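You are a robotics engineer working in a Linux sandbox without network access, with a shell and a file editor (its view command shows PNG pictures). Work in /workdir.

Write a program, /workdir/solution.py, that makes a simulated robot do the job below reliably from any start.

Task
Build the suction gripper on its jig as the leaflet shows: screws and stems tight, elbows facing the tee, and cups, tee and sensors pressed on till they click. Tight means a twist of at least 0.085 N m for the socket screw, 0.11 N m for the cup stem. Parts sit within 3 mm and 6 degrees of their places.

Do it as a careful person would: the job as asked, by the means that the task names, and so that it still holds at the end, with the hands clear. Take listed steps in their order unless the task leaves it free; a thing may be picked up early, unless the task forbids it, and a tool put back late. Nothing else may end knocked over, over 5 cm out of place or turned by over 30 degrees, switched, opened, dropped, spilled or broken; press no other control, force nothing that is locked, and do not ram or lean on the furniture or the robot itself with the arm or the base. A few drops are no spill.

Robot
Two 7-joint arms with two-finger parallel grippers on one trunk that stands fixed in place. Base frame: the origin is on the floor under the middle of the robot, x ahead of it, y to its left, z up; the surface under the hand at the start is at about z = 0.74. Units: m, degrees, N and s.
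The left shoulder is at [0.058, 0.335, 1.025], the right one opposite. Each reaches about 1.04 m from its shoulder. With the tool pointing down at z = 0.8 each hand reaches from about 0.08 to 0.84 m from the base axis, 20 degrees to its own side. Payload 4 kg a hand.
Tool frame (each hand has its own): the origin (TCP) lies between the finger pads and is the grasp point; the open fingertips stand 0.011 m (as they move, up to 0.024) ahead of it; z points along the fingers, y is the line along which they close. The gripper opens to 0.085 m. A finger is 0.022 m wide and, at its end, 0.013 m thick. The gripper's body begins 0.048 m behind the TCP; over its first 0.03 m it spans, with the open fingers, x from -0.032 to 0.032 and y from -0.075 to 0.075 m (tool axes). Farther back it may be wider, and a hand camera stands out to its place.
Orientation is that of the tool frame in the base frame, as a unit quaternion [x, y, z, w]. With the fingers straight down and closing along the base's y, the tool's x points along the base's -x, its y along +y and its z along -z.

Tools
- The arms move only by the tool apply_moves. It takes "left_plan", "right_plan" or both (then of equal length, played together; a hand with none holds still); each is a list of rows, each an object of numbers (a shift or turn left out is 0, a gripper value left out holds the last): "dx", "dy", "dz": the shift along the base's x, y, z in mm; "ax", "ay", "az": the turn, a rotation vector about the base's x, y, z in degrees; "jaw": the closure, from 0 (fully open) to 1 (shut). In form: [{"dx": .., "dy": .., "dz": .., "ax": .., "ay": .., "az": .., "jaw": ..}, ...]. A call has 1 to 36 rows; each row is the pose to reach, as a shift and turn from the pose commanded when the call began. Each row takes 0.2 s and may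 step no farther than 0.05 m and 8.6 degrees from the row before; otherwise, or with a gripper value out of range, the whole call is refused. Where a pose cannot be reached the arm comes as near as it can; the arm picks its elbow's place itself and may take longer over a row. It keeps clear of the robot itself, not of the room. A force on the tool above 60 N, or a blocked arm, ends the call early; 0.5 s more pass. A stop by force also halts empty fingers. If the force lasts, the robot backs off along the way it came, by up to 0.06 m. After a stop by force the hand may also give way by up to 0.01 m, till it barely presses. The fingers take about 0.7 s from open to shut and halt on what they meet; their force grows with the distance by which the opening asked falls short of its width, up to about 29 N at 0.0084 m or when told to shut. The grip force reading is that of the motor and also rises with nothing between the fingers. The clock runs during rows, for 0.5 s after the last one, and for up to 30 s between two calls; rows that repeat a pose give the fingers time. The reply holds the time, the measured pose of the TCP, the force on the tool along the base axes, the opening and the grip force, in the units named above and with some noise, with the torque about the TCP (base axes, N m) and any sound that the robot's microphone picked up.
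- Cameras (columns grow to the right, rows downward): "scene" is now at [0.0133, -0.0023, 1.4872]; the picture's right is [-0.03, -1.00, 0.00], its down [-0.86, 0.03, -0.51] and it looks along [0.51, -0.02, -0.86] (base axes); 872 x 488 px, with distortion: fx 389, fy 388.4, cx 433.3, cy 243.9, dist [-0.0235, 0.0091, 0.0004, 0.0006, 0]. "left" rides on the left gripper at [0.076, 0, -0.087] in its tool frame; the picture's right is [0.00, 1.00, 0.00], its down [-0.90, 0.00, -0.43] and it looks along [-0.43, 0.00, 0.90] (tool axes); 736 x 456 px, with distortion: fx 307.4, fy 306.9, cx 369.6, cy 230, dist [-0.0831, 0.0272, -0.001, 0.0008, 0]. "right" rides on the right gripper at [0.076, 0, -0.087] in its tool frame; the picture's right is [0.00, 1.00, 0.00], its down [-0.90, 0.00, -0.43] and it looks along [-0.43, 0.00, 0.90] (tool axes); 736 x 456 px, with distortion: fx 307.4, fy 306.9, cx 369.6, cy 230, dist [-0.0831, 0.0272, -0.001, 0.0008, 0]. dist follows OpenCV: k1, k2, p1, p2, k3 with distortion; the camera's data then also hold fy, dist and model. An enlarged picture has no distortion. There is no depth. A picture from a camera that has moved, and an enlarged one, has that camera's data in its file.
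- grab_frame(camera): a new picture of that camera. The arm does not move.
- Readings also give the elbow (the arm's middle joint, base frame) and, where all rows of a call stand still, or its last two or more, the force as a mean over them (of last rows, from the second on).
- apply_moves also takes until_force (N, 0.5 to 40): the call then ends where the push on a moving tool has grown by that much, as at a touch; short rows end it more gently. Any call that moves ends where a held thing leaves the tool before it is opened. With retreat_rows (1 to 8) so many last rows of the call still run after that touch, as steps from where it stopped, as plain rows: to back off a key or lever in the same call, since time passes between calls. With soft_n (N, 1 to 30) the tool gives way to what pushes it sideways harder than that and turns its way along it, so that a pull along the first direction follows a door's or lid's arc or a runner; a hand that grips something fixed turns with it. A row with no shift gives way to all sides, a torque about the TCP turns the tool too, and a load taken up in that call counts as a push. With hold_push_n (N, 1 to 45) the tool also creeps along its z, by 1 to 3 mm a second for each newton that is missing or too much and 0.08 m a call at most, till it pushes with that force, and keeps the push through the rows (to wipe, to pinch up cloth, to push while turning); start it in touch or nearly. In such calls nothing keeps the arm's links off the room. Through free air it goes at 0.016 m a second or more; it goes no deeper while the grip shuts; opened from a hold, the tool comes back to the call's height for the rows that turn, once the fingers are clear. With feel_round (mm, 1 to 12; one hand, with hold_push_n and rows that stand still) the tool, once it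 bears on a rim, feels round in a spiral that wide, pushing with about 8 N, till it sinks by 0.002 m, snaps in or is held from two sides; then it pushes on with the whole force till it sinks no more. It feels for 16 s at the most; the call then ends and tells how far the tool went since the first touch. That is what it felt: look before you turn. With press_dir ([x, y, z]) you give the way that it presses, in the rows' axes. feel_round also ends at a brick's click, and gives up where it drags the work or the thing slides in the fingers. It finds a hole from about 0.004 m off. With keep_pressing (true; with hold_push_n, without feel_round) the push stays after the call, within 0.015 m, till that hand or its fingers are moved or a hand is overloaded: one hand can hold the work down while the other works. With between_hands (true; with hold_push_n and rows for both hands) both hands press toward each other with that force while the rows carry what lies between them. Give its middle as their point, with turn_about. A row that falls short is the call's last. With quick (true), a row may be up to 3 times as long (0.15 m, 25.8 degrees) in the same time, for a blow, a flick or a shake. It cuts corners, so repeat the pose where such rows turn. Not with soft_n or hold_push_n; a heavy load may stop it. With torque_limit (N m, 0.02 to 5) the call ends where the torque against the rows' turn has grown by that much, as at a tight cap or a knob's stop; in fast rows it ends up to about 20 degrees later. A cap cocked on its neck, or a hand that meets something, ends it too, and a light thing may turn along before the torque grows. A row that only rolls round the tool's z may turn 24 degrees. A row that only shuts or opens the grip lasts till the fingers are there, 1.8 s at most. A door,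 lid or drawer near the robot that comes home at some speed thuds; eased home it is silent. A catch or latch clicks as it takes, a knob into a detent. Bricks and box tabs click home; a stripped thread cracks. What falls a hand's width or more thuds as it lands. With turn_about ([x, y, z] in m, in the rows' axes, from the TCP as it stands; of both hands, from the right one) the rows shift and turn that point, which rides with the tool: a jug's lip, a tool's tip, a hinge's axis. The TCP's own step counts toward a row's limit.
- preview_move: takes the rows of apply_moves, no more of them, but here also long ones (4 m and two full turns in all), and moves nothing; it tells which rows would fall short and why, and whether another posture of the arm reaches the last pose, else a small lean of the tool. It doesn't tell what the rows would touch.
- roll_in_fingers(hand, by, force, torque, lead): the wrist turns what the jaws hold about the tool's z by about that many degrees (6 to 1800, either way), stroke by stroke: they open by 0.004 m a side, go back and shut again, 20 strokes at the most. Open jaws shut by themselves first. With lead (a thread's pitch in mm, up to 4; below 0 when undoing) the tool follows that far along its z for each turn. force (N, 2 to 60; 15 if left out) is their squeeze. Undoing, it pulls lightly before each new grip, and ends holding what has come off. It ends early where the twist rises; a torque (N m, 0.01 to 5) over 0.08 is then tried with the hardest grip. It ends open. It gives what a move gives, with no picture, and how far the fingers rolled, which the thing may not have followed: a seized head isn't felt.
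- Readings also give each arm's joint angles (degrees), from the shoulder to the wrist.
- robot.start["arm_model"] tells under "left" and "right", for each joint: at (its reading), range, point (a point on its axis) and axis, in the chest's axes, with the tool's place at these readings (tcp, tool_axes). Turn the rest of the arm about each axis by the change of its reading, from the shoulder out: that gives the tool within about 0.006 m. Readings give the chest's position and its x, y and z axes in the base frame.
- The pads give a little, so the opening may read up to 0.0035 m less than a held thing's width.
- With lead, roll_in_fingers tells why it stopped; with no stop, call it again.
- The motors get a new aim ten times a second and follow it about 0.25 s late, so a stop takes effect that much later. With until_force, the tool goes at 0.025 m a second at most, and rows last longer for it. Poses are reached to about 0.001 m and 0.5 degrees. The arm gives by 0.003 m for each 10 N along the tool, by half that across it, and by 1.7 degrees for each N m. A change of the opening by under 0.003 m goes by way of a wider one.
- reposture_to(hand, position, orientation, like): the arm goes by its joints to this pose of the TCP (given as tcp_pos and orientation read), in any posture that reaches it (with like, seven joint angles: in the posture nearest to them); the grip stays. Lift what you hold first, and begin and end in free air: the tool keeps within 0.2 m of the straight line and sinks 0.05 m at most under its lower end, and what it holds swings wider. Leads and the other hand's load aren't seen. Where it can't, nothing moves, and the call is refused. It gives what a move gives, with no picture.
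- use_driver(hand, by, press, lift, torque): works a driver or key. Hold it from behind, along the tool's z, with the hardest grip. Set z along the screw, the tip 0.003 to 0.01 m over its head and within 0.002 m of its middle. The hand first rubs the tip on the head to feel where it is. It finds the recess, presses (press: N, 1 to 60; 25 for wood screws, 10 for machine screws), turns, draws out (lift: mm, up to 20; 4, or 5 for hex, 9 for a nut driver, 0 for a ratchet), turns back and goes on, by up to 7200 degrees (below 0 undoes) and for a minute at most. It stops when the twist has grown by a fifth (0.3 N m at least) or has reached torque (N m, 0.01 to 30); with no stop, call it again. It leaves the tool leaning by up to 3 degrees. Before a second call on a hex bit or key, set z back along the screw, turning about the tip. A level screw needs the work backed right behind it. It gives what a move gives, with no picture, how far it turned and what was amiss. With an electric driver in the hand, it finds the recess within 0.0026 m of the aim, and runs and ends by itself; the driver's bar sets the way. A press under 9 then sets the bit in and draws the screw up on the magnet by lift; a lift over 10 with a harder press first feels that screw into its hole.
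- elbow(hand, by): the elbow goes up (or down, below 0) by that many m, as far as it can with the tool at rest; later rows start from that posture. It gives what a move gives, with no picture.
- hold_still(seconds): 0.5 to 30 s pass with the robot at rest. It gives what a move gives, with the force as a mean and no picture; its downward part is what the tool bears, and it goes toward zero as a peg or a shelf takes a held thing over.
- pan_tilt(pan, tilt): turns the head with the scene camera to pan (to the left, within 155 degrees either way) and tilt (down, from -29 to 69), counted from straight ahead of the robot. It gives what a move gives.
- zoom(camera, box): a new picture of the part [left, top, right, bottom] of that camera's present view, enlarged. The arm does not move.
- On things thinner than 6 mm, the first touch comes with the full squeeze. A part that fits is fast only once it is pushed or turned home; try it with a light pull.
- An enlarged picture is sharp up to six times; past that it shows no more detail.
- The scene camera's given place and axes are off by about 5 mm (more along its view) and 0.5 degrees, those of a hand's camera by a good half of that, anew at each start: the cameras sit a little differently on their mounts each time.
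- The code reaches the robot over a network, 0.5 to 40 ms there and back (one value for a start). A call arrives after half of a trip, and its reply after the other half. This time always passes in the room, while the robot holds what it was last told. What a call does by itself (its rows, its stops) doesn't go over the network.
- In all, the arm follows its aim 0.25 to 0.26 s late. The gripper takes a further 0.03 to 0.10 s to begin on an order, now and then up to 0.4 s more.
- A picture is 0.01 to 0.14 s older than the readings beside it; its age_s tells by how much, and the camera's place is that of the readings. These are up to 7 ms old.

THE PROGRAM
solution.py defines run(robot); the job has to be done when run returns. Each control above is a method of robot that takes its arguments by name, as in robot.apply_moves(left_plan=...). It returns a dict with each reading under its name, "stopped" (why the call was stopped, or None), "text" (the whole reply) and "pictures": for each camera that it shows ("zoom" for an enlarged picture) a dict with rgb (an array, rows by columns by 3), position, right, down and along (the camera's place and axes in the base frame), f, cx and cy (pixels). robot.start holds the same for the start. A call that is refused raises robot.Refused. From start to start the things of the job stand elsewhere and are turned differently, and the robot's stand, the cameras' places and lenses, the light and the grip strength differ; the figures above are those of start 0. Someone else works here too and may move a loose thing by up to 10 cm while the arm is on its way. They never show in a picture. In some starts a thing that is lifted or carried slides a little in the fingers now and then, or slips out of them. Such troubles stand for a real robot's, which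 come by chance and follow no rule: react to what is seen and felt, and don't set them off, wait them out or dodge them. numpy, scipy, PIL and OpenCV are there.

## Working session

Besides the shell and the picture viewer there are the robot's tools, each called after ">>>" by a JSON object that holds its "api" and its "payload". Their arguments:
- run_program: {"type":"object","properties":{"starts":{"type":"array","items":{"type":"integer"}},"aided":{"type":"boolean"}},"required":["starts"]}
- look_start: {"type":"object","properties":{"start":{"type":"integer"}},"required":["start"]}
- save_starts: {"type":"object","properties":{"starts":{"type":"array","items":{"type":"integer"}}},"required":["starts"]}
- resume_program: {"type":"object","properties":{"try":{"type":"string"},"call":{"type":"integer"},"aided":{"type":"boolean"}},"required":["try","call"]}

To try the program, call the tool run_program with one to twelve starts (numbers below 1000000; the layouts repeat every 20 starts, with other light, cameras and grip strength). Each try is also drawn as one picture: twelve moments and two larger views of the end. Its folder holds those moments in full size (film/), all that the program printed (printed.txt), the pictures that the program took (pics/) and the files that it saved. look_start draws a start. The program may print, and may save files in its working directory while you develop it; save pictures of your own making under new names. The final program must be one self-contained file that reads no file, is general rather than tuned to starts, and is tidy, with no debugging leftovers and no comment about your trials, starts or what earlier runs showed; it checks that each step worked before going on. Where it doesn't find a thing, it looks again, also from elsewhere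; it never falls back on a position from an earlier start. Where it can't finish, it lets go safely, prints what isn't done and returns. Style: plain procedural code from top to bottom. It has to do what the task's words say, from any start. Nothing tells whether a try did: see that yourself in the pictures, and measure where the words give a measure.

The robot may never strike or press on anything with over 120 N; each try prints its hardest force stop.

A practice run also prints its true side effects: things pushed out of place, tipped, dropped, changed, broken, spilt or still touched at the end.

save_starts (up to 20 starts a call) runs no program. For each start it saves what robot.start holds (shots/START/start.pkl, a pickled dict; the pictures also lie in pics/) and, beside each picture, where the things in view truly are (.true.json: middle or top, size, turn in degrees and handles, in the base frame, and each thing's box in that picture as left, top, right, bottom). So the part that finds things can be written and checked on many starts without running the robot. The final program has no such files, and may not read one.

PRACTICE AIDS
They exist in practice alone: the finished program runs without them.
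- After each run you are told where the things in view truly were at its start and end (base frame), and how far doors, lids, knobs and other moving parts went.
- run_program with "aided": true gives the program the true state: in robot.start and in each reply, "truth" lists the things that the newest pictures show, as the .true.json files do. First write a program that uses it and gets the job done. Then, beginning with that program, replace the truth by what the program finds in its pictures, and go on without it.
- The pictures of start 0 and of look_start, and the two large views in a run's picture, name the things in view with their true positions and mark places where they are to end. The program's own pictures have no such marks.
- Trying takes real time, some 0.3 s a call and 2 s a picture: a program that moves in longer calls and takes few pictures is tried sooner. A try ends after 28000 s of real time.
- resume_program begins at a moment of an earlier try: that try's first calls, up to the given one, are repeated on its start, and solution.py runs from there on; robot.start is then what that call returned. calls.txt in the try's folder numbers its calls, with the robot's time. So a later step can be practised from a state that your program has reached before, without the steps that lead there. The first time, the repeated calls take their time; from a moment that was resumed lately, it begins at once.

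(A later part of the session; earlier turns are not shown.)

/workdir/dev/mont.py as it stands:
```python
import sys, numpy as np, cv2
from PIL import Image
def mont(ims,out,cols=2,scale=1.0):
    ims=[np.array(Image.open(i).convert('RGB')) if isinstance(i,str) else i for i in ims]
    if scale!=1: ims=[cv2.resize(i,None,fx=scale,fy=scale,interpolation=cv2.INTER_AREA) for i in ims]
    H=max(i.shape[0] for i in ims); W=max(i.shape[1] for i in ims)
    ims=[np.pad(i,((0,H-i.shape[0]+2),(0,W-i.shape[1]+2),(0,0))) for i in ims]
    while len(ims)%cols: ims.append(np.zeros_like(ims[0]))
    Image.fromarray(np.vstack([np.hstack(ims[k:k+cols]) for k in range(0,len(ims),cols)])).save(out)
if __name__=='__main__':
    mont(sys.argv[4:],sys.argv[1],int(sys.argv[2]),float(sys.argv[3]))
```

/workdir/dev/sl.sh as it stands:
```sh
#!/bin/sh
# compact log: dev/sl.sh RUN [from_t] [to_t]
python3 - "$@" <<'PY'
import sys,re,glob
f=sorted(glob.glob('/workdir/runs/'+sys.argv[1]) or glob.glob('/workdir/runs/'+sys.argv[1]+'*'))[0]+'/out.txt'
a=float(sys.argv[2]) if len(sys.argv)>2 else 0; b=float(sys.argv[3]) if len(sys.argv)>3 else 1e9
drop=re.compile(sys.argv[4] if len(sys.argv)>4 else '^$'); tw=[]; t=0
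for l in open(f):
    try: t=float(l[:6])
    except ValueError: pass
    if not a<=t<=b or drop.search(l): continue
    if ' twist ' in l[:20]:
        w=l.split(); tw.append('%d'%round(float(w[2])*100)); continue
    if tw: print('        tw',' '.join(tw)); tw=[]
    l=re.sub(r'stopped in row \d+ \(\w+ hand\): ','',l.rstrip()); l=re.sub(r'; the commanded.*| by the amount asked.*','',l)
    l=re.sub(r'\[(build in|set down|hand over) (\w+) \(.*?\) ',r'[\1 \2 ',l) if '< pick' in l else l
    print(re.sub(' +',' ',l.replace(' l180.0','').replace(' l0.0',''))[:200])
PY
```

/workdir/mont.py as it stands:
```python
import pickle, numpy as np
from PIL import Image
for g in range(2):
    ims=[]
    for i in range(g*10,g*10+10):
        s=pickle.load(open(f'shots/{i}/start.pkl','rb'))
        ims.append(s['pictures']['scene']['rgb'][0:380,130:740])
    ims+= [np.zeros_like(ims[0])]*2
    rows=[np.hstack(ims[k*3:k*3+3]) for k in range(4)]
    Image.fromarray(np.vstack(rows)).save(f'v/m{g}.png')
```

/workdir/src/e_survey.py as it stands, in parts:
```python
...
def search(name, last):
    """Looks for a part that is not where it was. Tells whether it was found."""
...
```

View /workdir/runs/022_start7/film.png

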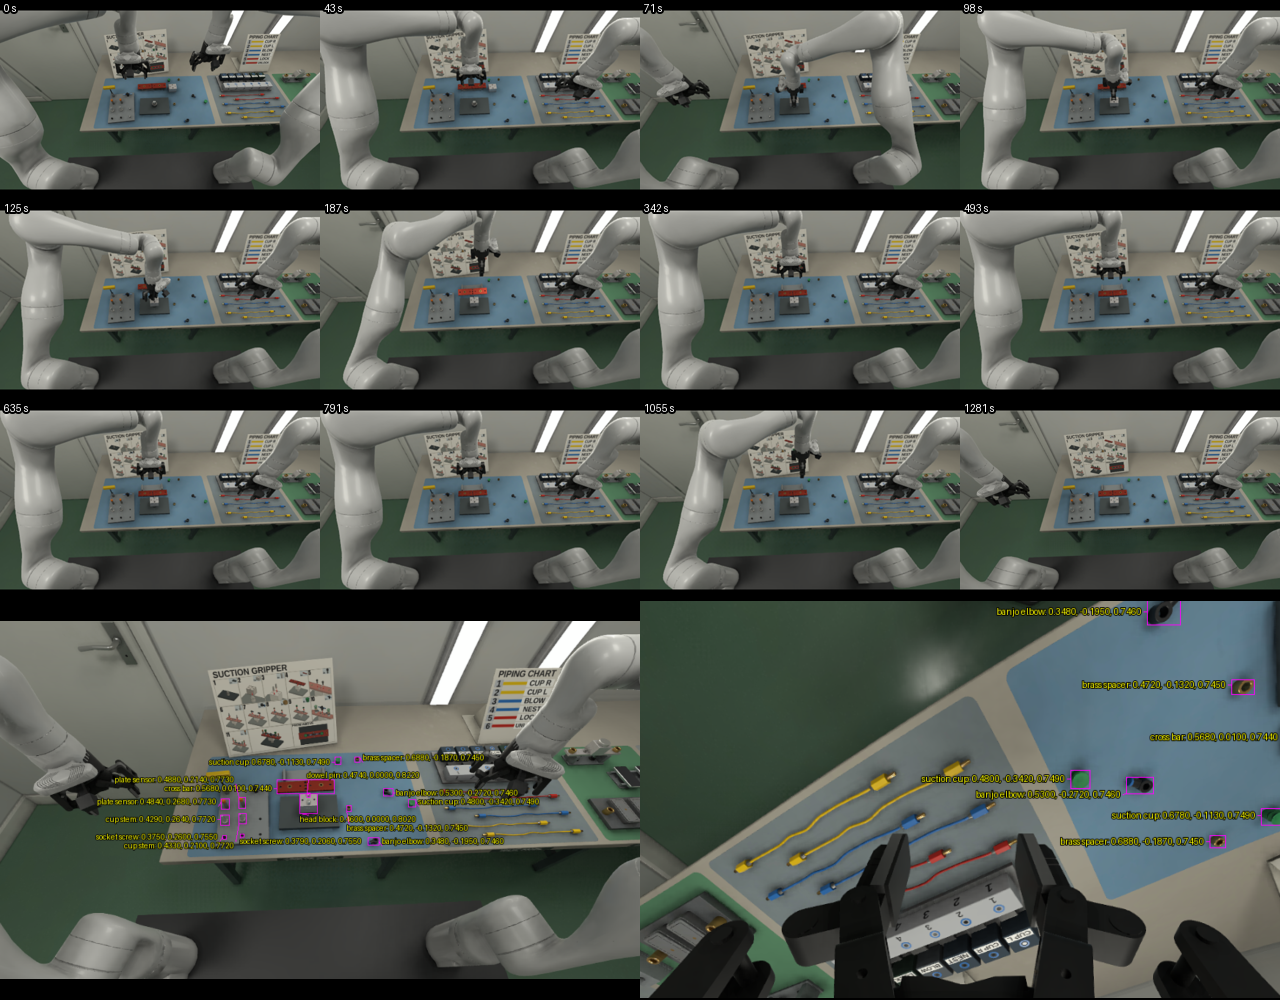

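```bash
cd /workdir && cat dev/lib.py; ls runs/022_start7 runs/022_start7/film | head -40; du -sh runs; df -h /workdir | tail -1; nproc
```

```text
import sys,pickle,glob,json,time
sys.path.insert(0,'/workdir/dev')
from mont import mont
for _f in sorted(glob.glob('/workdir/src/[a-z]_*.py')): exec(compile(open(_f).read(),_f,'exec'))
np.set_printoptions(suppress=True,precision=2,linewidth=170)
def oldpic(entry):
    import fit as F
    q=F.corr(entry); c=np.eye(4); c[:3,:3]=np.stack([q['right'],q['down'],q['along']],1); c[:3,3]=q['position']*1000
    return dict(rgb=q['rgb'],camera=c,f=q['f'],centre=np.array([q['cx'],q['cy']]))
def overlay(pic,shape,frame,screen=NOTHING,im=None,col=(255,0,255),crop=None,size=None):
    im=pic['rgb'].copy() if im is None else im
    e=outline(shape,frame,pic['camera'][:3,3],screen,1500); px=drawn(pic,e,frame)[0] if len(e) else np.zeros((0,2))
    k=1;o=np.zeros(2)
    if crop:
        c=project(pic,carried(frame,shape['corners'])); m=(c.min(0)+c.max(0))/2; half=np.ptp(c,axis=0).max()/2*crop; k=size/2/half; o=m-half
        im=cv2.warpAffine(im,np.array([[k,0,-o[0]*k],[0,k,-o[1]*k]]),(size,size),flags=cv2.INTER_CUBIC)
    for u,v in (px-o)*k:
        if abs(u)<5000 and abs(v)<5000: cv2.circle(im,(int(round(u*16)),int(round(v*16))),14,col,-1,cv2.LINE_AA,4)
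    return im
def label(im,t):
    im=np.ascontiguousarray(im); cv2.putText(im,t,(3,14),0,0.45,(0,0,0),3); cv2.putText(im,t,(3,14),0,0.45,(255,255,0),1); return im
def desc(T): return '(%.1f %.1f %.1f) yaw %.1f lean %.1f'%(*T[:3,3],heading(T[:3,0]),lean(T))
def load(run):
    run=sorted(glob.glob('/workdir/runs/'+run) or glob.glob('/workdir/runs/'+run+'*'))[0] if not run.startswith('/') else run
    out=[]
    with open(run+'/pics.pkl','rb') as f:
        while True:
            try: q=pickle.load(f)
            except EOFError: break
            q['rgb']=cv2.imdecode(q.pop('png'),1); out.append(q)
    return out
class FakeRobot:
    class Refused(Exception): pass
    start={'arm_model':pickle.load(open('/workdir/runs/016_start0/arm.pkl','rb')),'chest position':[0.0006,0.0002,1.0254],'pictures':pickle.load(open('/workdir/shots/0/start.pkl','rb'))['pictures']}
STATE['robot']=FakeRobot()
def restore(p):
    THINGS.clear();BODIES.clear();LOAD.clear();BUILT[:]=p['built'];LOAD.update(p['load'])
    for n,T in p['things'].items(): put(n,T)
    STATE['assembly']=p['assembly'];STATE['reading']=p['reading'];MOUNTS[p['source']]=p['mount']
    if 'jig' in THINGS: STATE["views"] = [THINGS["jig"][:3, 3] + (55, y, 0) for y in (-270, 0, 270)]
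runs/022_start7:
calls.txt
film
film.png
out.txt
pics
pics.pkl
printed.txt
solution.py

runs/022_start7/film:
00_0s.png
01_43s.png
02_71s.png
03_98s.png
04_125s.png
05_187s.png
06_342s.png
07_493s.png
08_635s.png
09_791s.png
10_1055s.png
11_1281s.png
1.6G	runs
/dev/vda        252G  3.0G   79G   4% /
2
```

```bash
cd /workdir && grep -h "left the tool" runs/022*/out.txt | cut -c1-150 | head -30; dev/sl.sh 022_start10 135 420 'fit matched' | head -50
```

```text
 141.7    ! #82 left (468.2 45.9 824.2 y-91.9 l179.0) F [1.3, -1.5, 1.5] op 0.00 stopped in row 7 (left hand): the held thing left the tool one 
 412.4   ! #194 left (413.3 14.6 860.7 y157.5 l179.4) F [0.5, -0.5, 0.1] op 4.80 stopped in row 12 (left hand): the held thing left the tool one 
 282.2   ! #137 left (362.6 84.3 860.9 y167.0 l179.7) F [1.2, 0.5, 0.8] op 4.80 stopped in row 12 (left hand): the held thing left the tool one 
 697.8   ! #354 right (604.1 -79.5 783.4 y15.1 l179.5) F [0.1, 0.1, 4.5] op 0.00 stopped in row 1 (right hand): the held thing left the tool one 
 397.1   ! #198 left (362.3 -84.5 862.3 y125.3 l179.5) F [0.3, 1.7, 0.2] op 3.50 stopped in row 13 (left hand): the held thing left the tool one 
 257.1   ! #125 left (460.2 -18.4 860.1 y151.8 l179.9) F [-0.4, -1.1, 0.7] op 2.70 stopped in row 13 (left hand): the held thing left the tool one 
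 290.4    ! #150 left (441.0 132.6 872.8 y53.2 l179.4) F [-0.6, -0.6, 0.9] op 0.00 stopped in row 11 (left hand): the held thing left the tool one 
 498.5   ! #252 left (430.8 206.3 784.1 y-45.2 l180.0) F [0.3, 0.1, 0.8] op 0.00 stopped in row 1 (left hand): the held thing left the tool one 
 813.9   ! #395 right (458.6 17.3 861.3 y141.9 l179.6) F [0.8, -0.8, 0.6] op 4.10 stopped in row 1 (right hand): the held thing left the tool one 
 260.2   ! #125 left (462.0 -17.3 860.4 y169.0 l179.8) F [0.5, 1.0, 0.2] op 3.20 stopped in row 12 (left hand): the held thing left the tool one 
 295.5    ! #150 left (422.3 137.2 867.0 y57.6 l179.6) F [0.2, -2.1, 1.3] op 0.00 stopped in row 13 (left hand): the held thing left the tool one 
 140.1    ! #81 left (507.4 2.4 868.4 y-88.5 l179.7) F [-1.3, -0.8, 0.5] op 0.00 stopped in row 10 (left hand): the held thing left the tool one 
 387.0   ! #192 left (357.7 -32.6 860.4 y125.8 l179.4) F [-0.4, 1.2, -0.6] op 3.30 stopped in row 13 (left hand): the held thing left the tool one 
  85.0    ! #32 right (609.7 -291.6 807.4 y-29.8 l179.8) F [-0.4, 3.0, -0.4] op 0.00 stopped in row 9 (right hand): the held thing left the tool one 
 346.2   ! #145 left (458.9 -67.0 861.3 y63.9 l179.9) F [-0.2, -0.5, 0.5] op 3.40 stopped in row 14 (left hand): the held thing left the tool one 
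 423.0    ! #207 left (399.2 128.9 821.3 y48.8 l179.8) F [-0.7, -0.6, 0.5] op 0.00 stopped in row 10 (left hand): the held thing left the tool one 
1194.7    ! #589 right (459.0 7.6 907.9 y89.2 l179.9) F [0.1, 0.6, -0.1] op 0.20 heard: thud stopped in row 23 (right hand): the held thing left the t
 138.5 < pick bar [build in left 43.60 14] = True
 139.8 > insert #81
 141.7 ! #82 left (468.2 45.9 824.2 y-91.9 l179.0) F [1.3, -1.5, 1.5] op 0.00 the held thing left the tool one
 141.7 < carry (359.0 49.0 866.1 y-88.8) = False
 141.7 < insert = False
 141.7 > search #82 bar [468.5, 45.2, 760.0]
 148.8 sightings [pic21] 0.47 (470.1 45.1 747.5 y-92.2 l20.0)
 148.8 > examine #86 bar [468.7, 45.2, 751.2]
 188.4 sightings [pic22] 0.37 (470.0 46.3 747.5 y-92.2 l20.0) 0.27 (471.8 63.6 740.0 y87.9) 0.21 (469.3 28.6 747.5 y-92.2 l20.0)
 188.4 sightings [pic23] 0.57 (473.5 47.4 740.0 y87.6) 0.27 (474.7 45.6 756.0 y87.6) 0.22 (474.1 62.0 740.0 y87.6)
 188.4 < examine = False 29s
 225.0 sightings [pic24 pic25 pic26] 0.31 (469.1 47.4 747.5 y-92.1 l20.0) 0.25 (461.5 49.9 763.5 y-92.1 l20.0) 0.19 (431.7 61.3 806.0 y67.3 l30.0)
 225.0 > examine #99 bar [460.1, 49.9, 767.2]
 258.4 sightings [pic27] 0.59 (471.5 47.9 740.0 y87.8) 0.22 (463.2 40.2 763.5 y-92.4 l20.0) 0.21 (469.7 31.3 747.5 y-92.3 l20.0)
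 258.4 sightings [pic28] 0.58 (473.3 47.1 740.0 y87.6) 0.29 (474.0 46.3 756.0 y87.6) 0.23 (473.9 62.9 740.0 y87.6)
 258.4 < examine = False 26s
 258.4 > examine #106 bar [432.4, 63.1, 809.5]
 298.1 sightings [pic29]
 298.1 sightings [pic30]
 298.1 < examine = False 17s
 298.1 sightings [pic24 pic25 pic26] 0.31 (469.1 47.4 747.5 y-92.1 l20.0) 0.25 (461.5 49.9 763.5 y-92.1 l20.0)
 335.4 sightings [pic31] 0.77 (472.0 47.6 740.0 y87.8) 0.37 (467.0 46.2 756.0 y86.8) 0.29 (470.6 12.1 740.0 y87.8)
 335.4 > examine #118 bar [470.6, 12.1, 744.0]
 375.1 sightings [pic32] 0.21 (470.0 28.1 747.5 y-92.2 l20.0) 0.17 (469.3 11.3 747.5 y-92.2 l20.0) 0.14 (463.2 11.2 763.5 y-92.2 l20.0)
 375.1 sightings [pic33] 0.23 (471.9 21.5 753.9 y-91.9 l8.0) 0.19 (473.0 4.1 753.9 y-93.1 l8.0) 0.18 (471.2 30.4 763.5 y88.1 l20.0)
 375.1 < examine = False 33s
 411.8 sightings [pic34] 0.30 (469.1 49.8 747.5 y-92.2 l20.0) 0.20 (462.0 48.8 756.0 y87.8) 0.16 (468.4 13.4 747.5 y-91.6 l20.0)
```

```bash
cd /workdir && dev/sl.sh 022_start9 1150 1260 'fit |sight_assembly' | head -60
```

```text
1151.7 sightings [pic71] 0.51 (410.3 -195.7 740.0 y0.2)
1151.7 sightings [pic72] 0.16 (412.5 -193.7 740.0 y-0.2)
1151.7 < examine = True (410.3 -195.7 740.0 y0.2) TRUE [0.7, -0.3, 0.0] y97.0 t0
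1151.7 < set_down = True
1151.7 < choose_grip spacer 1 = [build in right (410.3 -195.7 765.8 y30.2) 15.84 14]
1160.1 < look right spacer 1 = True (411.5 -196.5 740.0 y0.2) TRUE [-0.5, 0.5, 0.0] y97.0 t0
1164.5 < pick spacer 1 [build in right 15.84 14] = True
1165.8 > insert #572
1169.1 < carry (457.5 -104.2 907.9 y88.2) = True
1169.1 < measure_load pic74 False = None (-1.4 -0.1 25.8 y30.0 l179.8) prior (-0.1 0.0 25.9 y30.0) TRUE [-1.8, 0.5, -0.1] y156.0 t0
1174.9 ! #576 right (459.0 -103.3 879.7 y88.5 l179.9) F [0.6, -0.7, 0.4] op 16.20 force
1174.9 < push_down 22.50 5 = None foot (458.9 -104.8 853.9 y58.5 l0.1)
1174.9 < insert = True
1176.8 < seen_on_assembly pic75 spacer 1 = (459.2 -103.8 855.1 y89.2) seat (459.3 -103.8 855.5 y89.2) TRUE [-0.3, -0.2, -0.5] y157.0 t0
1176.8 < inspect right spacer 1 3 = (459.2 -103.8 855.1 y89.2)
1176.8 < build_in = True 4s
1176.8 > build_in #579 spacer 2
1176.8 < choose_grip spacer 2 = [build in right (670.9 -297.5 765.8 y-0.2) 15.84 14]
1183.6 < look right spacer 2 = True (675.1 -296.2 740.0 y-0.2) TRUE [-0.1, -0.8, 0.0] y33.0 t0
1187.7 < pick spacer 2 [build in right 15.84 14] = True
1189.1 > insert #588
1194.7 ! #589 right (459.0 7.6 907.9 y89.2 l179.9) F [0.1, 0.6, -0.1] op 0.20 heard: thud the held thing left the tool one
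1194.7 < carry (460.8 6.6 907.7 y89.2) = False
1194.7 < insert = False
1196.8 < seen_on_assembly pic77 spacer 2 = None seat (460.9 5.4 855.5 y89.2) TRUE [-1.9, -109.4, -0.5] y157.0 t0
1196.8 < inspect right spacer 2 1 = None
1196.8 > search #592 spacer 2 [459.0, 7.2, 760.0]
1210.8 sightings [pic78]
1219.1 sightings [pic79 pic80 pic81]
1219.1 sightings [pic79 pic80 pic81]
1229.5 sightings [pic82] 0.69 (498.3 -41.7 755.0 y-0.2)
1229.5 > examine #605 spacer 2 [498.3, -41.7, 760.0]
1242.2 sightings [pic83] 0.72 (497.9 -41.4 755.0 y0.4)
1242.2 sightings [pic84] 0.70 (498.0 -42.0 755.0 y0.1)
1242.2 < examine = True (498.0 -42.0 755.0 y0.1) TRUE [-0.0, 0.0, 1.0] y110.0 t0 2s
1242.2 < search = True 11s
1242.2 < choose_grip spacer 2 = [set down left (511.1 -42.0 782.6 y0.1 l150.0) 15.84 14] 2s
1251.2 < pick spacer 2 [set down left 15.84 14] = False
1251.2 < choose_grip spacer 2 = [set down left (511.1 -42.0 782.6 y0.1 l150.0) 15.84 14] 3s
1257.6 < pick spacer 2 [set down left 15.84 14] = False
1257.6 < choose_grip spacer 2 = [set down left (511.1 -42.0 782.6 y0.1 l150.0) 15.84 14] 2s
```

```bash
cd /workdir && grep -n "" runs/022_start9/calls.txt | sed -n '612,622p' | cut -c1-420; dev/sl.sh 022_start5 286 830 'fit |sight_assembly|sightings' | head -120
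```

```text
612:612 1242.2 s apply_moves
613:613 1242.3 s zoom
614:614 1247.8 s apply_moves
615:615 1249.8 s reposture_to
616:616 1251.2 s apply_moves
617:617 1255.4 s apply_moves
618:618 1256.2 s reposture_to
619:619 1257.6 s apply_moves
620:620 1261.5 s apply_moves
621:621 1262.4 s reposture_to
622:622 1263.8 s apply_moves
 286.3 < pick screw 2 [build in left 9.60 14] = True
 287.6 > insert #149
 290.4 ! #150 left (441.0 132.6 872.8 y53.2 l179.4) F [-0.6, -0.6, 0.9] op 0.00 the held thing left the tool one
 290.4 < carry (460.5 18.6 877.9 y59.4) = False
 290.4 < insert = False
 290.4 > search #150 screw 2 [441.6, 132.8, 760.0]
 314.7 > examine #159 screw 2 [439.8, 186.4, 759.2]
 330.2 < examine = True (436.2 194.6 757.8 y-52.0 l82.0) TRUE [-0.3, 0.2, -1.2] y-145.0 t80
 330.2 < search = True 11s
 330.2 < choose_grip screw 2 = [set down left (438.0 187.9 784.5 y-139.8 l163.0) 20.00 14]
 337.4 < look left screw 2 = True (435.8 194.6 757.8 y-51.0 l82.0) TRUE [-0.0, 0.1, -1.2] y-145.0 t80
 343.9 < pick screw 2 [set down left 20.00 14] = False
 343.9 > search #176 screw 2 [442.3, 186.8, 759.2]
 360.6 > examine #185 screw 2 [435.5, 192.5, 759.2]
 377.6 < examine = True (431.4 201.5 757.8 y-53.0 l82.0) TRUE [0.6, -0.6, -1.2] y-145.0 t80
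 377.6 < search = True 14s
 377.6 < choose_grip screw 2 = [set down left (429.3 204.3 782.5 y127.0 l150.0) 5.80 14]
 391.9 < look left screw 2 = True (431.2 201.4 757.8 y-52.4 l82.0) TRUE [0.8, -0.6, -1.2] y-145.0 t80
 398.1 < pick screw 2 [set down left 5.80 14] = False
 398.1 > search #202 screw 2 [437.4, 193.6, 759.2]
 425.4 > examine #211 screw 2 [437.8, 193.0, 759.2]
 441.2 < examine = True (433.6 200.9 757.8 y-45.8 l82.0) TRUE [-0.5, 0.2, -1.2] y-146.0 t80
 441.2 < search = True 14s
 441.2 < choose_grip screw 2 = [set down left (436.1 194.4 784.5 y-133.6 l163.0) 20.00 14]
 448.3 < look left screw 2 = True (432.4 200.3 757.8 y-44.7 l82.0) TRUE [0.6, 0.6, -1.2] y-146.0 t80
 454.6 < pick screw 2 [set down left 20.00 14] = False
 454.6 > search #228 screw 2 [440.5, 193.8, 759.2]
 471.2 > examine #237 screw 2 [434.2, 200.1, 759.2]
 486.7 < examine = True (428.8 206.4 757.8 y-44.9 l82.0) TRUE [1.1, 0.6, -1.2] y-146.0 t80
 486.7 < search = True 11s
 486.7 < choose_grip screw 2 = [hand over left (428.5 206.7 780.3 y-44.9) 5.80 14]
 494.1 < look left screw 2 = True (430.2 207.2 757.8 y-45.2 l82.0) TRUE [-0.2, -0.2, -1.2] y-146.0 t80
 498.5 ! #252 left (430.8 206.3 784.1 y-45.2) F [0.3, 0.1, 0.8] op 0.00 the held thing left the tool one
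 500.6 < pick screw 2 [hand over left 5.80 14] = False
 500.6 > search #254 screw 2 [435.9, 199.4, 759.2]
 520.7 > examine #263 screw 2 [425.2, 193.0, 759.2]
 536.1 < examine = True (420.2 199.3 757.8 y-45.7 l82.0) TRUE [-0.1, 0.8, -1.2] y10.0 t80
 536.1 < search = True 12s
 536.1 < choose_grip screw 2 = [hand over left (419.8 199.7 780.3 y-45.7) 5.80 7]
 543.2 < look left screw 2 = True (421.8 199.7 757.8 y-46.0 l82.0) TRUE [-1.7, 0.4, -1.2] y10.0 t80
 549.7 < pick screw 2 [hand over left 5.80 7] = False
 549.7 > search #280 screw 2 [427.1, 192.2, 759.2]
 570.0 > examine #289 screw 2 [427.4, 194.6, 759.2]
 585.1 < examine = True (421.5 200.0 757.8 y-38.6 l82.0) TRUE [0.8, 1.1, -1.2] y-96.0 t80
 585.1 < search = True 12s
 585.1 < choose_grip screw 2 = [hand over left (421.1 200.3 780.3 y-38.6) 5.80 14]
 593.1 < look left screw 2 = True (421.6 200.6 757.8 y-39.4 l82.0) TRUE [0.7, 0.7, -1.2] y-96.0 t80
 597.1 < pick screw 2 [hand over left 5.80 14] = True
 598.1 ! #305 left (420.6 200.5 785.8 y-39.4 l179.9) F [-0.1, 0.1, -0.6] op 0.00 force
 598.1 > hand_over #305
 598.1 < carry (500.5 -175.3 847.4 y-90.0 l143.0) = False
 598.1 < hand_over = False
 598.1 > search #305 screw 2 [421.0, 200.2, 760.0]
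 618.0 > examine #314 screw 2 [427.9, 194.5, 759.2]
 633.6 < examine = True (422.2 200.4 757.8 y-39.5 l82.0) TRUE [0.1, 0.9, -1.2] y-97.0 t80
 633.6 < search = True 12s
 633.6 < choose_grip screw 2 = [hand over left (421.8 200.7 780.3 y-39.5) 5.80 14]
 641.4 < look left screw 2 = True (423.7 200.0 757.8 y-40.0 l82.0) TRUE [-1.3, 1.3, -1.2] y-97.0 t80
 647.9 < pick screw 2 [hand over left 5.80 14] = False
 647.9 > search #331 screw 2 [429.9, 194.1, 759.2]
 667.6 > examine #340 screw 2 [426.5, 192.6, 759.2]
 682.6 < examine = True (420.8 199.6 757.8 y-42.9 l82.0) TRUE [0.9, 0.1, -1.2] y14.0 t80
 682.6 < search = True 11s
 682.6 < choose_grip screw 2 = [hand over left (420.5 200.0 780.3 y-42.9) 5.80 14]
 690.2 < look left screw 2 = True (423.2 199.1 757.8 y-41.7 l82.0) TRUE [-1.6, 0.5, -1.2] y14.0 t80
 694.4 < pick screw 2 [hand over left 5.80 14] = True
 695.8 > hand_over #356
 701.3 < carry (500.5 -175.2 847.5 y-90.0 l143.0) = True
 723.2 < hand_over = True
 723.2 > insert #365
 730.7 < carry (460.7 18.9 877.9 y179.4) = True
 730.7 < measure_load pic84 False = None (0.4 -0.0 38.9 y90.0) prior (0.0 0.0 38.9 y90.0) TRUE [0.8, 0.4, -1.1] y91.0 t2
 733.6 ! #370 right (460.3 18.7 869.5 y179.3 l179.7) F [-0.4, -0.6, 1.1] op 9.00 force
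 733.6 < push_down 19 5 = None foot (459.9 18.5 830.6 y89.3 l0.3)
 735.9 < measure_load pic85 True = None (0.4 0.0 38.9 y90.0) prior (0.0 0.0 38.9 y90.0) TRUE [1.5, 0.4, -0.8] y90.0 t2
 740.1 ! #375 right (460.8 18.8 861.4 y179.3 l179.8) F [0.8, -0.6, -0.1] op 8.40 force
 740.1 < push_down 19 5 = None foot (460.5 18.9 822.5 y89.3 l0.2)
 748.3 ! #376 right (459.2 19.6 860.1 y-115.8) F [-0.1, -2.1, 4.1] op 8.40 {'hold_push_n': 4.0}
 753.8 < is_fast right = True
 753.8 < start_thread right = True
 753.8 < insert = True
 753.8 > run_down #381 right screw 2
 813.9 ! #395 right (458.6 17.3 861.3 y141.9 l179.6) F [0.8, -0.8, 0.6] op 4.10 the held thing left the tool one
 817.2 < run_down = None
 817.2 > tighten #398 right screw 2
 824.8 ! #403 right (459.4 27.0 854.3 y87.6 l179.8) F [-0.3, 1.0, -0.6] op 9.30 the torque grew
```

```bash
cd /workdir && dev/sl.sh 022_start6 292 520 'fit |sight_assembly|sightings' | head -40; echo; dev/sl.sh 022_start9 80 160 'fit |sight_assembly|sightings' | head -20; echo;  dev/sl.sh 022_start9 420 740 'fit |sight_assembly|sightings' | head -60
```

```text
 292.3 > insert #149
 295.5 ! #150 left (422.3 137.2 867.0 y57.6 l179.6) F [0.2, -2.1, 1.3] op 0.00 the held thing left the tool one
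 295.5 < carry (459.7 18.2 878.1 y60.4) = False
 295.5 < insert = False
 295.5 > search #150 screw 2 [422.5, 137.1, 760.0]
 320.8 > examine #159 screw 2 [412.2, 204.1, 759.2]
 335.7 < examine = True (407.3 212.5 757.8 y-41.5 l82.0) TRUE [0.2, 0.1, -1.2] y81.0 t80
 335.7 < search = True 11s
 335.7 < choose_grip screw 2 = [set down left (417.7 203.3 780.4 y-41.5) 9.60 14]
 343.3 < look left screw 2 = True (408.1 211.4 757.8 y-42.3 l82.0) TRUE [-0.5, 1.3, -1.2] y81.0 t80
 347.5 < pick screw 2 [set down left 9.60 14] = True
 348.8 > set_down #175
 355.0 < carry (409.9 -199.7 776.5 y-42.5 l175.0) = True
 359.0 > examine #179 screw 2 [405.4, -196.0, 748.0] 30
 381.1 < examine = True (396.5 -187.6 742.8 y-43.7 l82.0) TRUE [0.4, -0.6, -0.2] y82.0 t80 3s
 381.1 < set_down = True 4s
 381.1 < choose_grip screw 2 = [hand over right (396.1 -187.2 765.3 y-43.7) 5.80 14]
 394.7 < look right screw 2 = True (397.0 -189.0 742.8 y-41.3 l82.0) TRUE [-0.5, 0.5, -0.2] y82.0 t80
 399.0 < pick screw 2 [hand over right 5.80 14] = True
 400.3 > hand_over #197
 406.0 < carry (499.9 -204.0 847.4 y90.0 l143.0) = True
 424.3 < hand_over = True
 424.3 > insert #206
 430.6 < carry (459.8 18.3 877.9 y60.4) = True
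 430.6 < measure_load pic38 False = None (-0.2 -0.1 42.1 y180.0 l179.7) prior (0.0 0.0 42.1 y180.0) TRUE [0.2, 0.9, 2.0] y33.0 t0
 433.9 ! #210 left (460.5 19.2 869.6 y58.4 l179.7) F [-0.7, 0.5, 0.2] op 8.80 force
 433.9 < push_down 19 5 = None foot (460.4 19.3 827.5 y-121.6 l0.1)
 436.2 < measure_load pic39 True = None (-0.2 -0.1 42.1 y-180.0 l179.7) prior (0.0 0.0 42.1 y180.0) TRUE [0.9, 1.4, 2.6] y31.0 t0
 441.0 ! #215 left (460.3 17.1 861.6 y58.7 l179.4) F [-1.4, -0.1, -0.3] op 8.80 force
 441.0 < push_down 19 5 = None foot (460.5 17.2 819.5 y-121.4 l0.3)
 448.8 ! #216 left (461.1 19.6 860.5 y-79.0 l179.7) F [-1.4, 2.6, 4.6] op 8.80 {'hold_push_n': 4.0}
 453.2 < is_fast left = True
 453.2 < start_thread left = True
 453.2 < insert = True
 453.2 > run_down #220 left screw 2

 81.4 < pick block [build in right 52.00 14] = True
 82.8 > insert #31
 85.0 ! #32 right (609.7 -291.6 807.4 y-29.8 l179.8) F [-0.4, 3.0, -0.4] op 0.00 the held thing left the tool one
 85.0 < carry (459.8 -50.1 853.9 y-0.2) = False
 85.0 < insert = False
 85.0 > search #32 block [610.0, -291.7, 760.0]
 119.0 > examine #41 block [656.7, -359.3, 760.0]
 131.8 < examine = True (660.4 -358.1 740.0 y51.3) TRUE [-0.4, -0.9, 0.0] y-129.0 t0 3s
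 131.8 < search = True 21s
 131.8 < choose_grip block = [build in right (660.4 -358.1 782.7 y-38.7) 52.00 14]
 144.9 < look right block = True (661.0 -359.1 740.0 y51.4) TRUE [-1.0, 0.1, 0.0] y-129.0 t0
 149.7 < pick block [build in right 52.00 14] = True
 151.0 > insert #57
 156.0 < carry (460.2 -50.1 853.9 y-0.2) = True
 156.0 < measure_load pic19 False = None (-1.1 0.1 43.0 y-90.0 l179.8) prior (-0.1 -0.0 42.9 y-90.0) TRUE [0.2, 0.4, -0.1] y-90.0 t0

 420.5 > insert #206
 423.0 ! #207 left (399.2 128.9 821.3 y48.8 l179.8) F [-0.7, -0.6, 0.5] op 0.00 the held thing left the tool one
 423.0 < carry (460.5 -31.1 878.0 y58.5) = False
 423.0 < insert = False
 423.0 > search #207 screw 2 [399.1, 128.6, 760.0]
 437.6 > examine #211 screw 2 [376.2, 192.2, 759.2]
 455.5 < examine = True (377.9 202.1 757.8 y-96.7 l82.0) TRUE [-0.8, -0.3, -1.2] y140.0 t80
 455.5 < search = True 9s
 455.5 < choose_grip screw 2 = [set down left (374.5 196.1 784.5 y175.5 l163.0) 20.00 14]
 467.2 < look left screw 2 = True (375.5 203.2 757.8 y-93.3 l82.0) TRUE [1.0, -1.3, -1.2] y140.0 t80
 475.4 < pick screw 2 [set down left 20.00 14] = False
 475.4 > search #229 screw 2 [376.8, 192.3, 759.2]
 480.1 > examine #233 screw 2 [378.0, 199.7, 759.2]
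 495.6 < examine = True (378.5 209.8 757.8 y-91.5 l82.0) TRUE [-0.3, 0.1, -1.2] y145.0 t80
 495.6 < search = True 7s
 495.6 < choose_grip screw 2 = [set down left (375.7 203.6 784.5 y-179.3 l163.0) 20.00 14]
 506.8 < look left screw 2 = True (377.9 210.8 757.8 y-88.2 l82.0) TRUE [-0.2, -0.9, -1.2] y145.0 t80
 514.1 < pick screw 2 [set down left 20.00 14] = False
 514.1 > search #251 screw 2 [378.3, 199.9, 759.2]
 518.9 > examine #255 screw 2 [379.5, 208.5, 759.2]
 533.6 < examine = True (380.2 218.1 757.8 y-88.1 l82.0) TRUE [-0.5, 0.8, -1.2] y148.0 t80
 533.6 < search = True 6s
 533.6 < choose_grip screw 2 = [set down left (377.7 211.7 784.5 y-175.9 l163.0) 20.00 14]
 544.3 < look left screw 2 = False (380.2 218.1 757.8 y-88.1 l82.0) TRUE [-16.5, -54.2, -1.2] y143.0 t80
 545.9 < pick screw 2 [set down left 20.00 14] = False
 545.9 > search #269 screw 2 [380.5, 208.2, 759.2]
 558.3 > examine #278 screw 2 [364.5, 153.6, 759.2]
 573.7 < examine = True (364.9 162.4 757.8 y-93.8 l82.0) TRUE [-0.3, 0.5, -1.2] y143.0 t80
 573.7 < search = True 10s
 573.7 < choose_grip screw 2 = [set down left (364.0 148.5 780.4 y-93.8) 9.60 14]
 580.1 < look left screw 2 = True (364.9 162.0 757.8 y-93.7 l82.0) TRUE [-0.3, 0.9, -1.2] y143.0 t80
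 584.3 < pick screw 2 [set down left 9.60 14] = True
 585.6 > set_down #294
 591.9 < carry (499.9 -249.3 776.2 y176.2 l175.0) = True
 596.0 > examine #298 screw 2 [505.9, -249.9, 748.0] 30
 615.1 < examine = True (518.2 -250.9 742.8 y177.6 l82.0) TRUE [-1.3, 0.5, -0.2] y54.0 t80 3s
 615.1 < set_down = True 3s
 615.1 < choose_grip screw 2 = [hand over right (518.7 -251.0 765.3 y-2.4) 5.80 14]
 626.5 < look right screw 2 = True (517.8 -251.0 742.8 y178.1 l82.0) TRUE [-0.9, 0.6, -0.2] y54.0 t80
 630.7 < pick screw 2 [hand over right 5.80 14] = True
 632.0 > hand_over #316
 635.9 < carry (499.9 -253.6 847.5 y-90.0 l143.0) = True
 660.4 < hand_over = True
 660.4 > insert #325
 666.6 < carry (460.4 -31.3 877.9 y58.5) = True
 666.6 < measure_load pic56 False = None (-0.8 0.0 34.9 y-180.0 l179.9) prior (-0.8 0.0 34.9 y180.0) TRUE [-0.6, -2.0, -1.9] y69.0 t2
 670.5 ! #329 left (460.2 -29.4 857.9 y57.6 l179.7) F [-0.5, 0.3, 0.4] op 9.70 force
 670.5 < push_down 19 5 = None foot (459.9 -29.9 823.0 y-122.4 l0.3)
 678.2 ! #330 left (460.0 -32.1 857.6 y-75.8 l179.6) F [0.6, -1.0, 3.5] op 9.70 {'hold_push_n': 4.0}
 684.9 < is_fast left = True
 684.9 < start_thread left = True
 684.9 < insert = True
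 684.9 > run_down #336 left screw 2
```

```bash
cd /workdir && dev/sl.sh 022_start13 150 296 'fit |sight_assembly|sightings' | head -60; echo; dev/sl.sh 022_start15 150 285 'fit |sight_assembly|sightings' | head -50
```

```text
 154.2 < push_down 17 5 = None foot (360.3 -100.1 820.6 y90.3 l0.2)
 154.2 < insert = True
 156.1 < seen_on_assembly pic23 bar = (360.0 -100.5 821.3 y90.3 l0.1) seat (360.4 -99.8 822.0 y90.3) TRUE [-0.4, -0.2, 0.0] y-90.0 t0
 156.1 < inspect left bar 3 = (360.0 -100.5 821.3 y90.3 l0.1)
 156.1 < build_in = True
 156.1 > build_in #92 screw 1
 156.1 < choose_grip screw 1 = [build in left (343.6 184.4 783.9 y32.4) 9.60 14]
 165.8 < look left screw 1 = True (343.7 184.6 745.0 y-12.7) TRUE [0.3, 0.4, 0.0] y-103.0 t0
 169.7 < pick screw 1 [build in left 9.60 14] = True
 171.0 > insert #101
 175.5 < carry (360.0 -118.6 878.2 y45.3) = True
 175.5 < measure_load pic25 False = None (0.3 -0.0 39.2 y45.0 l179.9) prior (0.1 -0.0 39.2 y45.0) TRUE [0.0, 0.6, 0.2] y-90.0 t0
 179.7 ! #105 left (357.6 -118.7 862.4 y45.4 l179.7) F [-0.8, -0.1, 0.6] op 8.80 force
 179.7 < push_down 19 5 = None foot (357.9 -118.6 823.2 y0.4 l0.2)
 187.8 ! #106 left (359.3 -119.4 861.3 y110.2 l179.7) F [0.9, -1.0, 4.9] op 8.40 {'hold_push_n': 4.0}
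 194.2 < is_fast left = True
 194.2 < start_thread left = True
 194.2 < insert = True
 194.2 > run_down #112 left screw 1
 247.9 < run_down = None
 247.9 > tighten #126 left screw 1
 285.1 ! #151 left (360.5 -125.8 854.3 y-85.8) F [2.4, 0.3, 0.5] op 9.60 the torque grew
        tw -1 12 11 11 15 11 12 11 12 14
 292.2 < tighten = True
 294.1 < ended screw 1 TRUE [0.1, 0.5, 1.0] y-58.0 t0
 295.7 < build_in = True
 295.7 > build_in #166 screw 2
 295.7 < choose_grip screw 2 = [build in left (355.4 237.1 783.9 y32.4) 9.60 14]

 152.8 ! #84 left (410.2 46.5 846.2 y-89.0 l179.6) F [-0.5, 0.1, -1.4] op 44.10 force
 152.8 < push_down 17 5 = None foot (410.2 51.5 822.4 y90.6 l0.1)
 152.8 < insert = True
 154.6 < seen_on_assembly pic22 bar = (410.5 51.3 821.9 y90.7 l0.2) seat (410.7 50.4 822.0 y90.7) TRUE [-0.7, 0.6, 0.0] y-89.0 t0
 154.6 < inspect left bar 3 = (410.5 51.3 821.9 y90.7 l0.2)
 154.6 < build_in = True
 154.6 > build_in #87 screw 1
 154.6 < choose_grip screw 1 = [build in left (318.5 271.5 783.9 y47.1) 9.60 14]
 165.1 < look left screw 1 = True (318.5 271.4 745.0 y2.5) TRUE [0.5, 0.6, 0.0] y-88.0 t0
 169.1 < pick screw 1 [build in left 9.60 14] = True
 170.5 > insert #96
 174.6 < carry (410.4 32.7 878.2 y60.7) = True
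 174.6 < measure_load pic24 False = None (1.4 -0.0 39.3 y45.0 l179.9) prior (0.7 -0.0 39.2 y45.0) TRUE [-0.9, 0.0, -0.9] y-92.0 t0
 178.8 ! #100 left (409.3 30.9 861.8 y60.7 l179.9) F [-0.8, 0.3, -0.1] op 8.70 force
 178.8 < push_down 19 5 = None foot (410.0 32.1 822.5 y15.7)
 186.9 ! #101 left (410.2 31.5 860.0 y125.5 l179.7) F [-3.6, -0.2, 3.9] op 8.70 {'hold_push_n': 4.0}
 191.2 < is_fast left = True
 191.2 < start_thread left = True
 191.2 < insert = True
 191.2 > run_down #105 left screw 1
 244.3 < run_down = None
 244.3 > tighten #119 left screw 1
 271.2 ! #136 left (412.6 26.3 855.2 y111.6) F [0.7, -0.3, 0.3] op 9.60 the torque grew
        tw 0 3 5 9 13 9 14 15
 277.0 < tighten = True
 279.3 < ended screw 1 TRUE [-1.0, -0.7, 1.0] y46.0 t0
 281.0 < build_in = True
 281.0 > build_in #149 screw 2
 281.0 < choose_grip screw 2 = [build in left (316.5 325.4 783.9 y47.1) 9.60 14]
```

```bash
cd /workdir && cat > dev/tw.py <<'E'
import sys,re,glob
for run in sorted(glob.glob('/workdir/runs/'+sys.argv[1]+'*'),key=lambda r:int(r.split('start')[-1])):
    L=open(run+'/out.txt').read().splitlines(); s=''; y0=None
    for l in L:
        if '< measure_load' in l:
            m=re.search(r'TRUE .* y(\S+) t',l); y0=float(m.group(1)) if m else None
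        if '< push_down' in l: foot=l.split('foot (')[1].split()[:3]
        m=re.search(r'> tighten #(\d+) \w+ (.*)',l)
        if m: s=m.group(2); n0=int(m.group(1))
        m=re.search(r'! #(\d+) .* op (\S+) .*torque grew',l)
        if m and s: s+=' |#%d op%s:'%(int(m.group(1))-n0,m.group(2)[:-1])
        if ' twist ' in l[:20] and s: s+=' %d'%round(float(l.split()[2])*100)
        m=re.search(r'< ended (screw|stem) .*TRUE .* y(\S+) t',l)
        if m and y0 is not None and (len(sys.argv)<3 or sys.argv[2]==m.group(1)):
            k=180*(m.group(1)=='stem'); print(run.split('start')[-1],'%d°'%((y0-float(m.group(2))+k)%360-k),'z',foot[2],s[:230]); s=''
E
python3 dev/tw.py 022 screw; python3 dev/tw.py 022 stem
```

```text
4 210° z 823.5 screw 1 |#5 op8.5: 1 7 9 10 9 10 13 12 13 10 13 9 11 8 9 8 8 4 |#27 op8.5: 7 11 11 13 9 11 13 9 8 10 5 8 3 |#44 op8.7: 14 10 11 12 12 12 9 13 12 8 7 |#59 op8.6: 3 14 12 11 12 14
4 209° z 821.4 screw 2 |#9 op9.5: 2 2 4 8 10 6 6 8 6 10 6 |#32 op8.9: 9 14 6 11 15 12 14 9 14 9 |#46 op8.9: 11 12 16 9 11 10 6 |#57 op8.7: 12 12 17
5 204° z 821.3 screw 1 |#5 op8.9: 5 16
5 203° z 822.5 screw 2 |#5 op9.3: 11 10 8 9 14 7 8 10 8 7 |#35 op9.6: 8 14 7 9 8 8 8 4 3 4 -2 |#50 op8.9: 6 8 11 13 18
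6 209° z 820.6 screw 1 |#5 op8.9: 5 22
6 203° z 819.5 screw 2 |#17 op9.8: -2 2 7 5 9 2 8 8 10 2 4 9 |#53 op8.4: 0 5 13 15 14
8 208° z 823.5 screw 1 |#5 op9.8: 0 6 3 5 1 -2 -1 1 -2 -2 1 5 11 13 12 12 17
8 212° z 821.9 screw 2 |#5 op10.1: 1 7 7 8 2 4 0 -2 -2 -2 -3 7 5 11 12 13 19
9 202° z 822.1 screw 1 |#5 op9.6: 2 10 7 |#24 op9.7: 8 8 9 5 7 9 8 4 2 5 0 -1 2 |#41 op9.0: 2 10 17
9 209° z 823.0 screw 2 |#29 op9.7: 1 |#38 op9.6: 5 5 11 |#45 op8.3: 1 8 6 15 10 12 9 12 13 |#58 op8.6: 13 11 22
11 210° z 822.4 screw 1 |#21 op8.7: 11 10 14 22
11 210° z 822.9 screw 2 |#5 op8.8: 10 15 14
12 205° z 822.3 screw 1 |#5 op8.4: 12 12 22
12 208° z 821.7 screw 2 |#5 op8.7: 4 15 16
13 328° z 823.2 screw 1 |#25 op9.6: -1 12 11 11 15 11 12 11 12 14
13 208° z 822.9 screw 2 |#5 op8.5: 1 15 17
14 209° z 821.8 screw 1 |#5 op8.7: 5 14 16
14 206° z 823.7 screw 2 |#49 op9.4: 8 10 10 13 5 6 6 |#60 op8.7: 1 10 18
15 222° z 822.5 screw 1 |#17 op9.6: 0 3 5 9 13 9 14 15
15 207° z 821.6 screw 2 |#21 op9.7: 6 11 13 19
4 -9° z 826.5 stem 1 |#5 op19.5: 12 9 5 4 3 -3 -4 -7 -10 -5 14 10 16 18
4 -7° z 826.1 stem 2 |#5 op16.9: 11 14 20
5 -6° z 826.6 stem 1 |#5 op17.0: 12 12 17 18
5 -5° z 825.8 stem 2 |#5 op16.7: 14 14 15 18 20
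6 -5° z 826.6 stem 1 |#5 op16.7: 10 17 14 22
6 -11° z 826.8 stem 2 |#5 op16.7: 9 19
8 -1° z 826.6 stem 1 |#5 op18.4: 14 18 15 14 26
8 -7° z 826.8 stem 2 |#5 op18.2: 18 16
9 -7° z 826.9 stem 1 |#5 op16.7: 14 17 16 16
9 -6° z 827.1 stem 2 |#5 op16.8: 11 12 11 17 17
11 -6° z 827.3 stem 1 |#5 op16.8: 14 7 13 22
11 -8° z 827.4 stem 2 |#5 op16.9: 11 15 19
12 -3° z 827.4 stem 1 |#5 op18.6: 13 22
12 -3° z 827.3 stem 2 |#5 op16.5: 12 10 15 16 18
13 -8° z 826.1 stem 1 |#5 op19.5: 7 15 15 18
13 -8° z 825.4 stem 2 |#5 op19.4: 13 20
14 -11° z 827.2 stem 1 |#5 op16.8: 11 17 20
14 -5° z 827.4 stem 2 |#5 op17.0: 12 11 16 18
15 -6° z 826.3 stem 1 |#5 op17.0: 13 15 16 16 19
15 -7° z 826.4 stem 2 |#5 op16.8: 8 15 16 17
```

```bash
cd /workdir && grep -n "build_in #.* tee" runs/022_start4/out.txt; dev/sl.sh 022_start4 895 1010 'fit |sight_assembly|sightings' | head -50
```

```text
465: 902.6 > build_in #515 tee
 896.7 < carry (408.5 105.0 909.1 y90.9) = True
 896.7 < measure_load pic58 False = None (-0.8 -0.0 26.9 y30.0 l179.7) prior (0.4 -0.0 27.1 y30.0) TRUE [0.5, 0.5, -0.3] y-130.0 t3
 900.8 ! #513 right (409.2 106.2 891.6 y90.0 l179.7) F [-0.3, 0.3, -0.9] op 21.10 heard: snap force
 900.8 < push_down 12.50 4 = None foot (409.1 105.3 864.7 y60.0)
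 900.8 < insert = True
 902.6 < build_in = True
 902.6 > build_in #515 tee
 902.6 < choose_grip tee = [build in left (542.3 254.1 792.4 y87.3) 14.00 14]
 927.2 < look left tee = True (541.4 253.3 747.0 y87.2)
 931.4 < pick tee [build in left 14.00 14] = True
 932.8 > insert #525
 939.7 < carry (409.8 49.2 883.9 y-90.3) = True
 939.7 < measure_load pic60 False = None (-0.8 0.0 47.9 y-0.1 l179.2) prior (-0.2 0.0 48.1 y-0.0)
 943.2 ! #530 left (411.1 50.0 875.8 y-90.3 l179.0) F [0.3, 0.5, 2.0] op 13.80 force
 943.2 < push_down 13 5 = None foot (411.1 50.0 827.9 y-90.2 l0.2)
 944.8 ! #531 left (411.2 49.6 875.3 y-90.3 l179.0) F [-0.3, 1.7, 7.5] op 13.80 {'hold_push_n': 8.0}
 946.3 ! #532 left (411.1 49.0 873.1 y-90.3 l178.9) F [-0.5, 1.6, 9.6] op 13.80 {'hold_push_n': 11.2}
 947.8 ! #533 left (411.3 49.3 873.0 y-90.3 l178.9) F [-0.8, 0.4, 13.1] op 13.80 {'hold_push_n': 14.4}
 949.4 ! #534 left (411.5 48.9 872.9 y-90.3 l178.9) F [-2.3, 2.6, 17.5] op 13.80 {'hold_push_n': 17.6}
 950.9 ! #535 left (411.6 48.9 872.7 y-90.3 l178.9) F [-1.6, 1.4, 21.2] op 13.80 {'hold_push_n': 20.9}
 958.8 < is_fast left = False
 958.8 < press_till_click left = False
 961.0 < measure_load pic61 True = None (-0.2 0.1 48.1 y0.1) prior (-0.2 0.0 48.1 y-0.0)
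 964.3 ! #547 left (409.3 48.8 875.3 y-89.8 l179.8) F [0.4, 1.0, -0.8] op 13.80 force
 964.3 < push_down 13 5 = None foot (409.1 49.2 827.2 y-89.9 l0.2)
 965.9 ! #548 left (409.6 48.3 875.1 y-89.8 l179.6) F [0.2, 3.3, 7.5] op 13.80 {'hold_push_n': 8.0}
 967.4 ! #549 left (409.8 48.4 875.0 y-89.8 l179.9) F [-1.3, 1.8, 10.8] op 13.80 {'hold_push_n': 11.2}
 968.9 ! #550 left (409.8 48.3 875.0 y-89.7 l179.8) F [-1.1, 2.2, 14.4] op 13.80 {'hold_push_n': 14.4}
 970.4 ! #551 left (409.8 49.4 874.9 y-89.7 l179.8) F [-0.9, 4.1, 17.1] op 13.80 {'hold_push_n': 17.6}
 972.0 ! #552 left (410.0 49.3 874.7 y-89.7 l179.7) F [-1.4, 4.2, 20.7] op 13.80 {'hold_push_n': 20.9}
 979.9 < is_fast left = False
 979.9 < press_till_click left = False
 982.1 < measure_load pic62 True = None (-0.7 0.1 48.0 y0.2 l179.9) prior (-0.2 0.0 48.1 y-0.0)
 985.8 ! #564 left (410.4 47.4 874.4 y-89.7 l179.4) F [-0.2, 0.3, 0.6] op 13.80 force
 985.8 < push_down 13 5 = None foot (410.5 47.6 826.4 y-89.9 l0.5)
 987.3 ! #565 left (408.9 49.2 875.0 y-89.7) F [0.9, 0.9, 0.8] op 13.80 force
 987.3 < push_down 6.41 8 = None foot (408.8 49.9 827.0 y-89.9 l0.1)
 988.8 ! #566 left (409.2 48.9 874.9 y-89.7 l179.9) F [-0.3, 1.8, 5.8] op 13.80 {'hold_push_n': 8.0}
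 990.3 ! #567 left (409.4 48.7 874.8 y-89.7 l179.9) F [-1.2, 3.0, 10.7] op 13.80 {'hold_push_n': 11.3}
 991.9 ! #568 left (410.4 48.3 874.4 y-89.7 l179.6) F [-1.3, 4.2, 14.2] op 13.80 {'hold_push_n': 14.5}
 993.4 ! #569 left (410.7 48.1 874.4 y-89.7 l179.6) F [-1.3, 2.9, 17.0] op 13.80 {'hold_push_n': 17.8}
 994.9 ! #570 left (410.7 48.0 874.3 y-89.8 l179.4) F [-0.8, 4.0, 20.6] op 13.80 {'hold_push_n': 21.1}
1002.8 < is_fast left = False
1002.8 < press_till_click left = False
1005.1 < measure_load pic63 True = None (-0.4 0.1 48.1 y0.2 l179.5) prior (-0.2 0.0 48.1 y-0.0)
1008.7 ! #582 left (410.2 49.1 874.8 y-89.5 l179.6) F [0.4, -1.2, 0.2] op 13.80 force
1008.7 < push_down 13 5 = None foot (410.5 49.4 826.7 y-89.7 l0.7)
```

```bash
cd /workdir && grep  "build_in #.* \(cup\|elbow 2\|spacer 2\)" runs/022_start8/out.txt runs/022_start13/out.txt;
```

```text
runs/022_start8/out.txt: 610.2 > build_in #322 elbow 2
runs/022_start8/out.txt: 850.8 > build_in #387 spacer 2
runs/022_start8/out.txt: 990.6 > build_in #454 cup 1
runs/022_start8/out.txt:1210.0 > build_in #613 cup 2
runs/022_start13/out.txt: 676.1 > build_in #333 elbow 2
runs/022_start13/out.txt: 732.9 > build_in #366 spacer 2
runs/022_start13/out.txt: 755.2 > build_in #382 cup 1
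runs/022_start13/out.txt: 788.7 > build_in #398 cup 2
```

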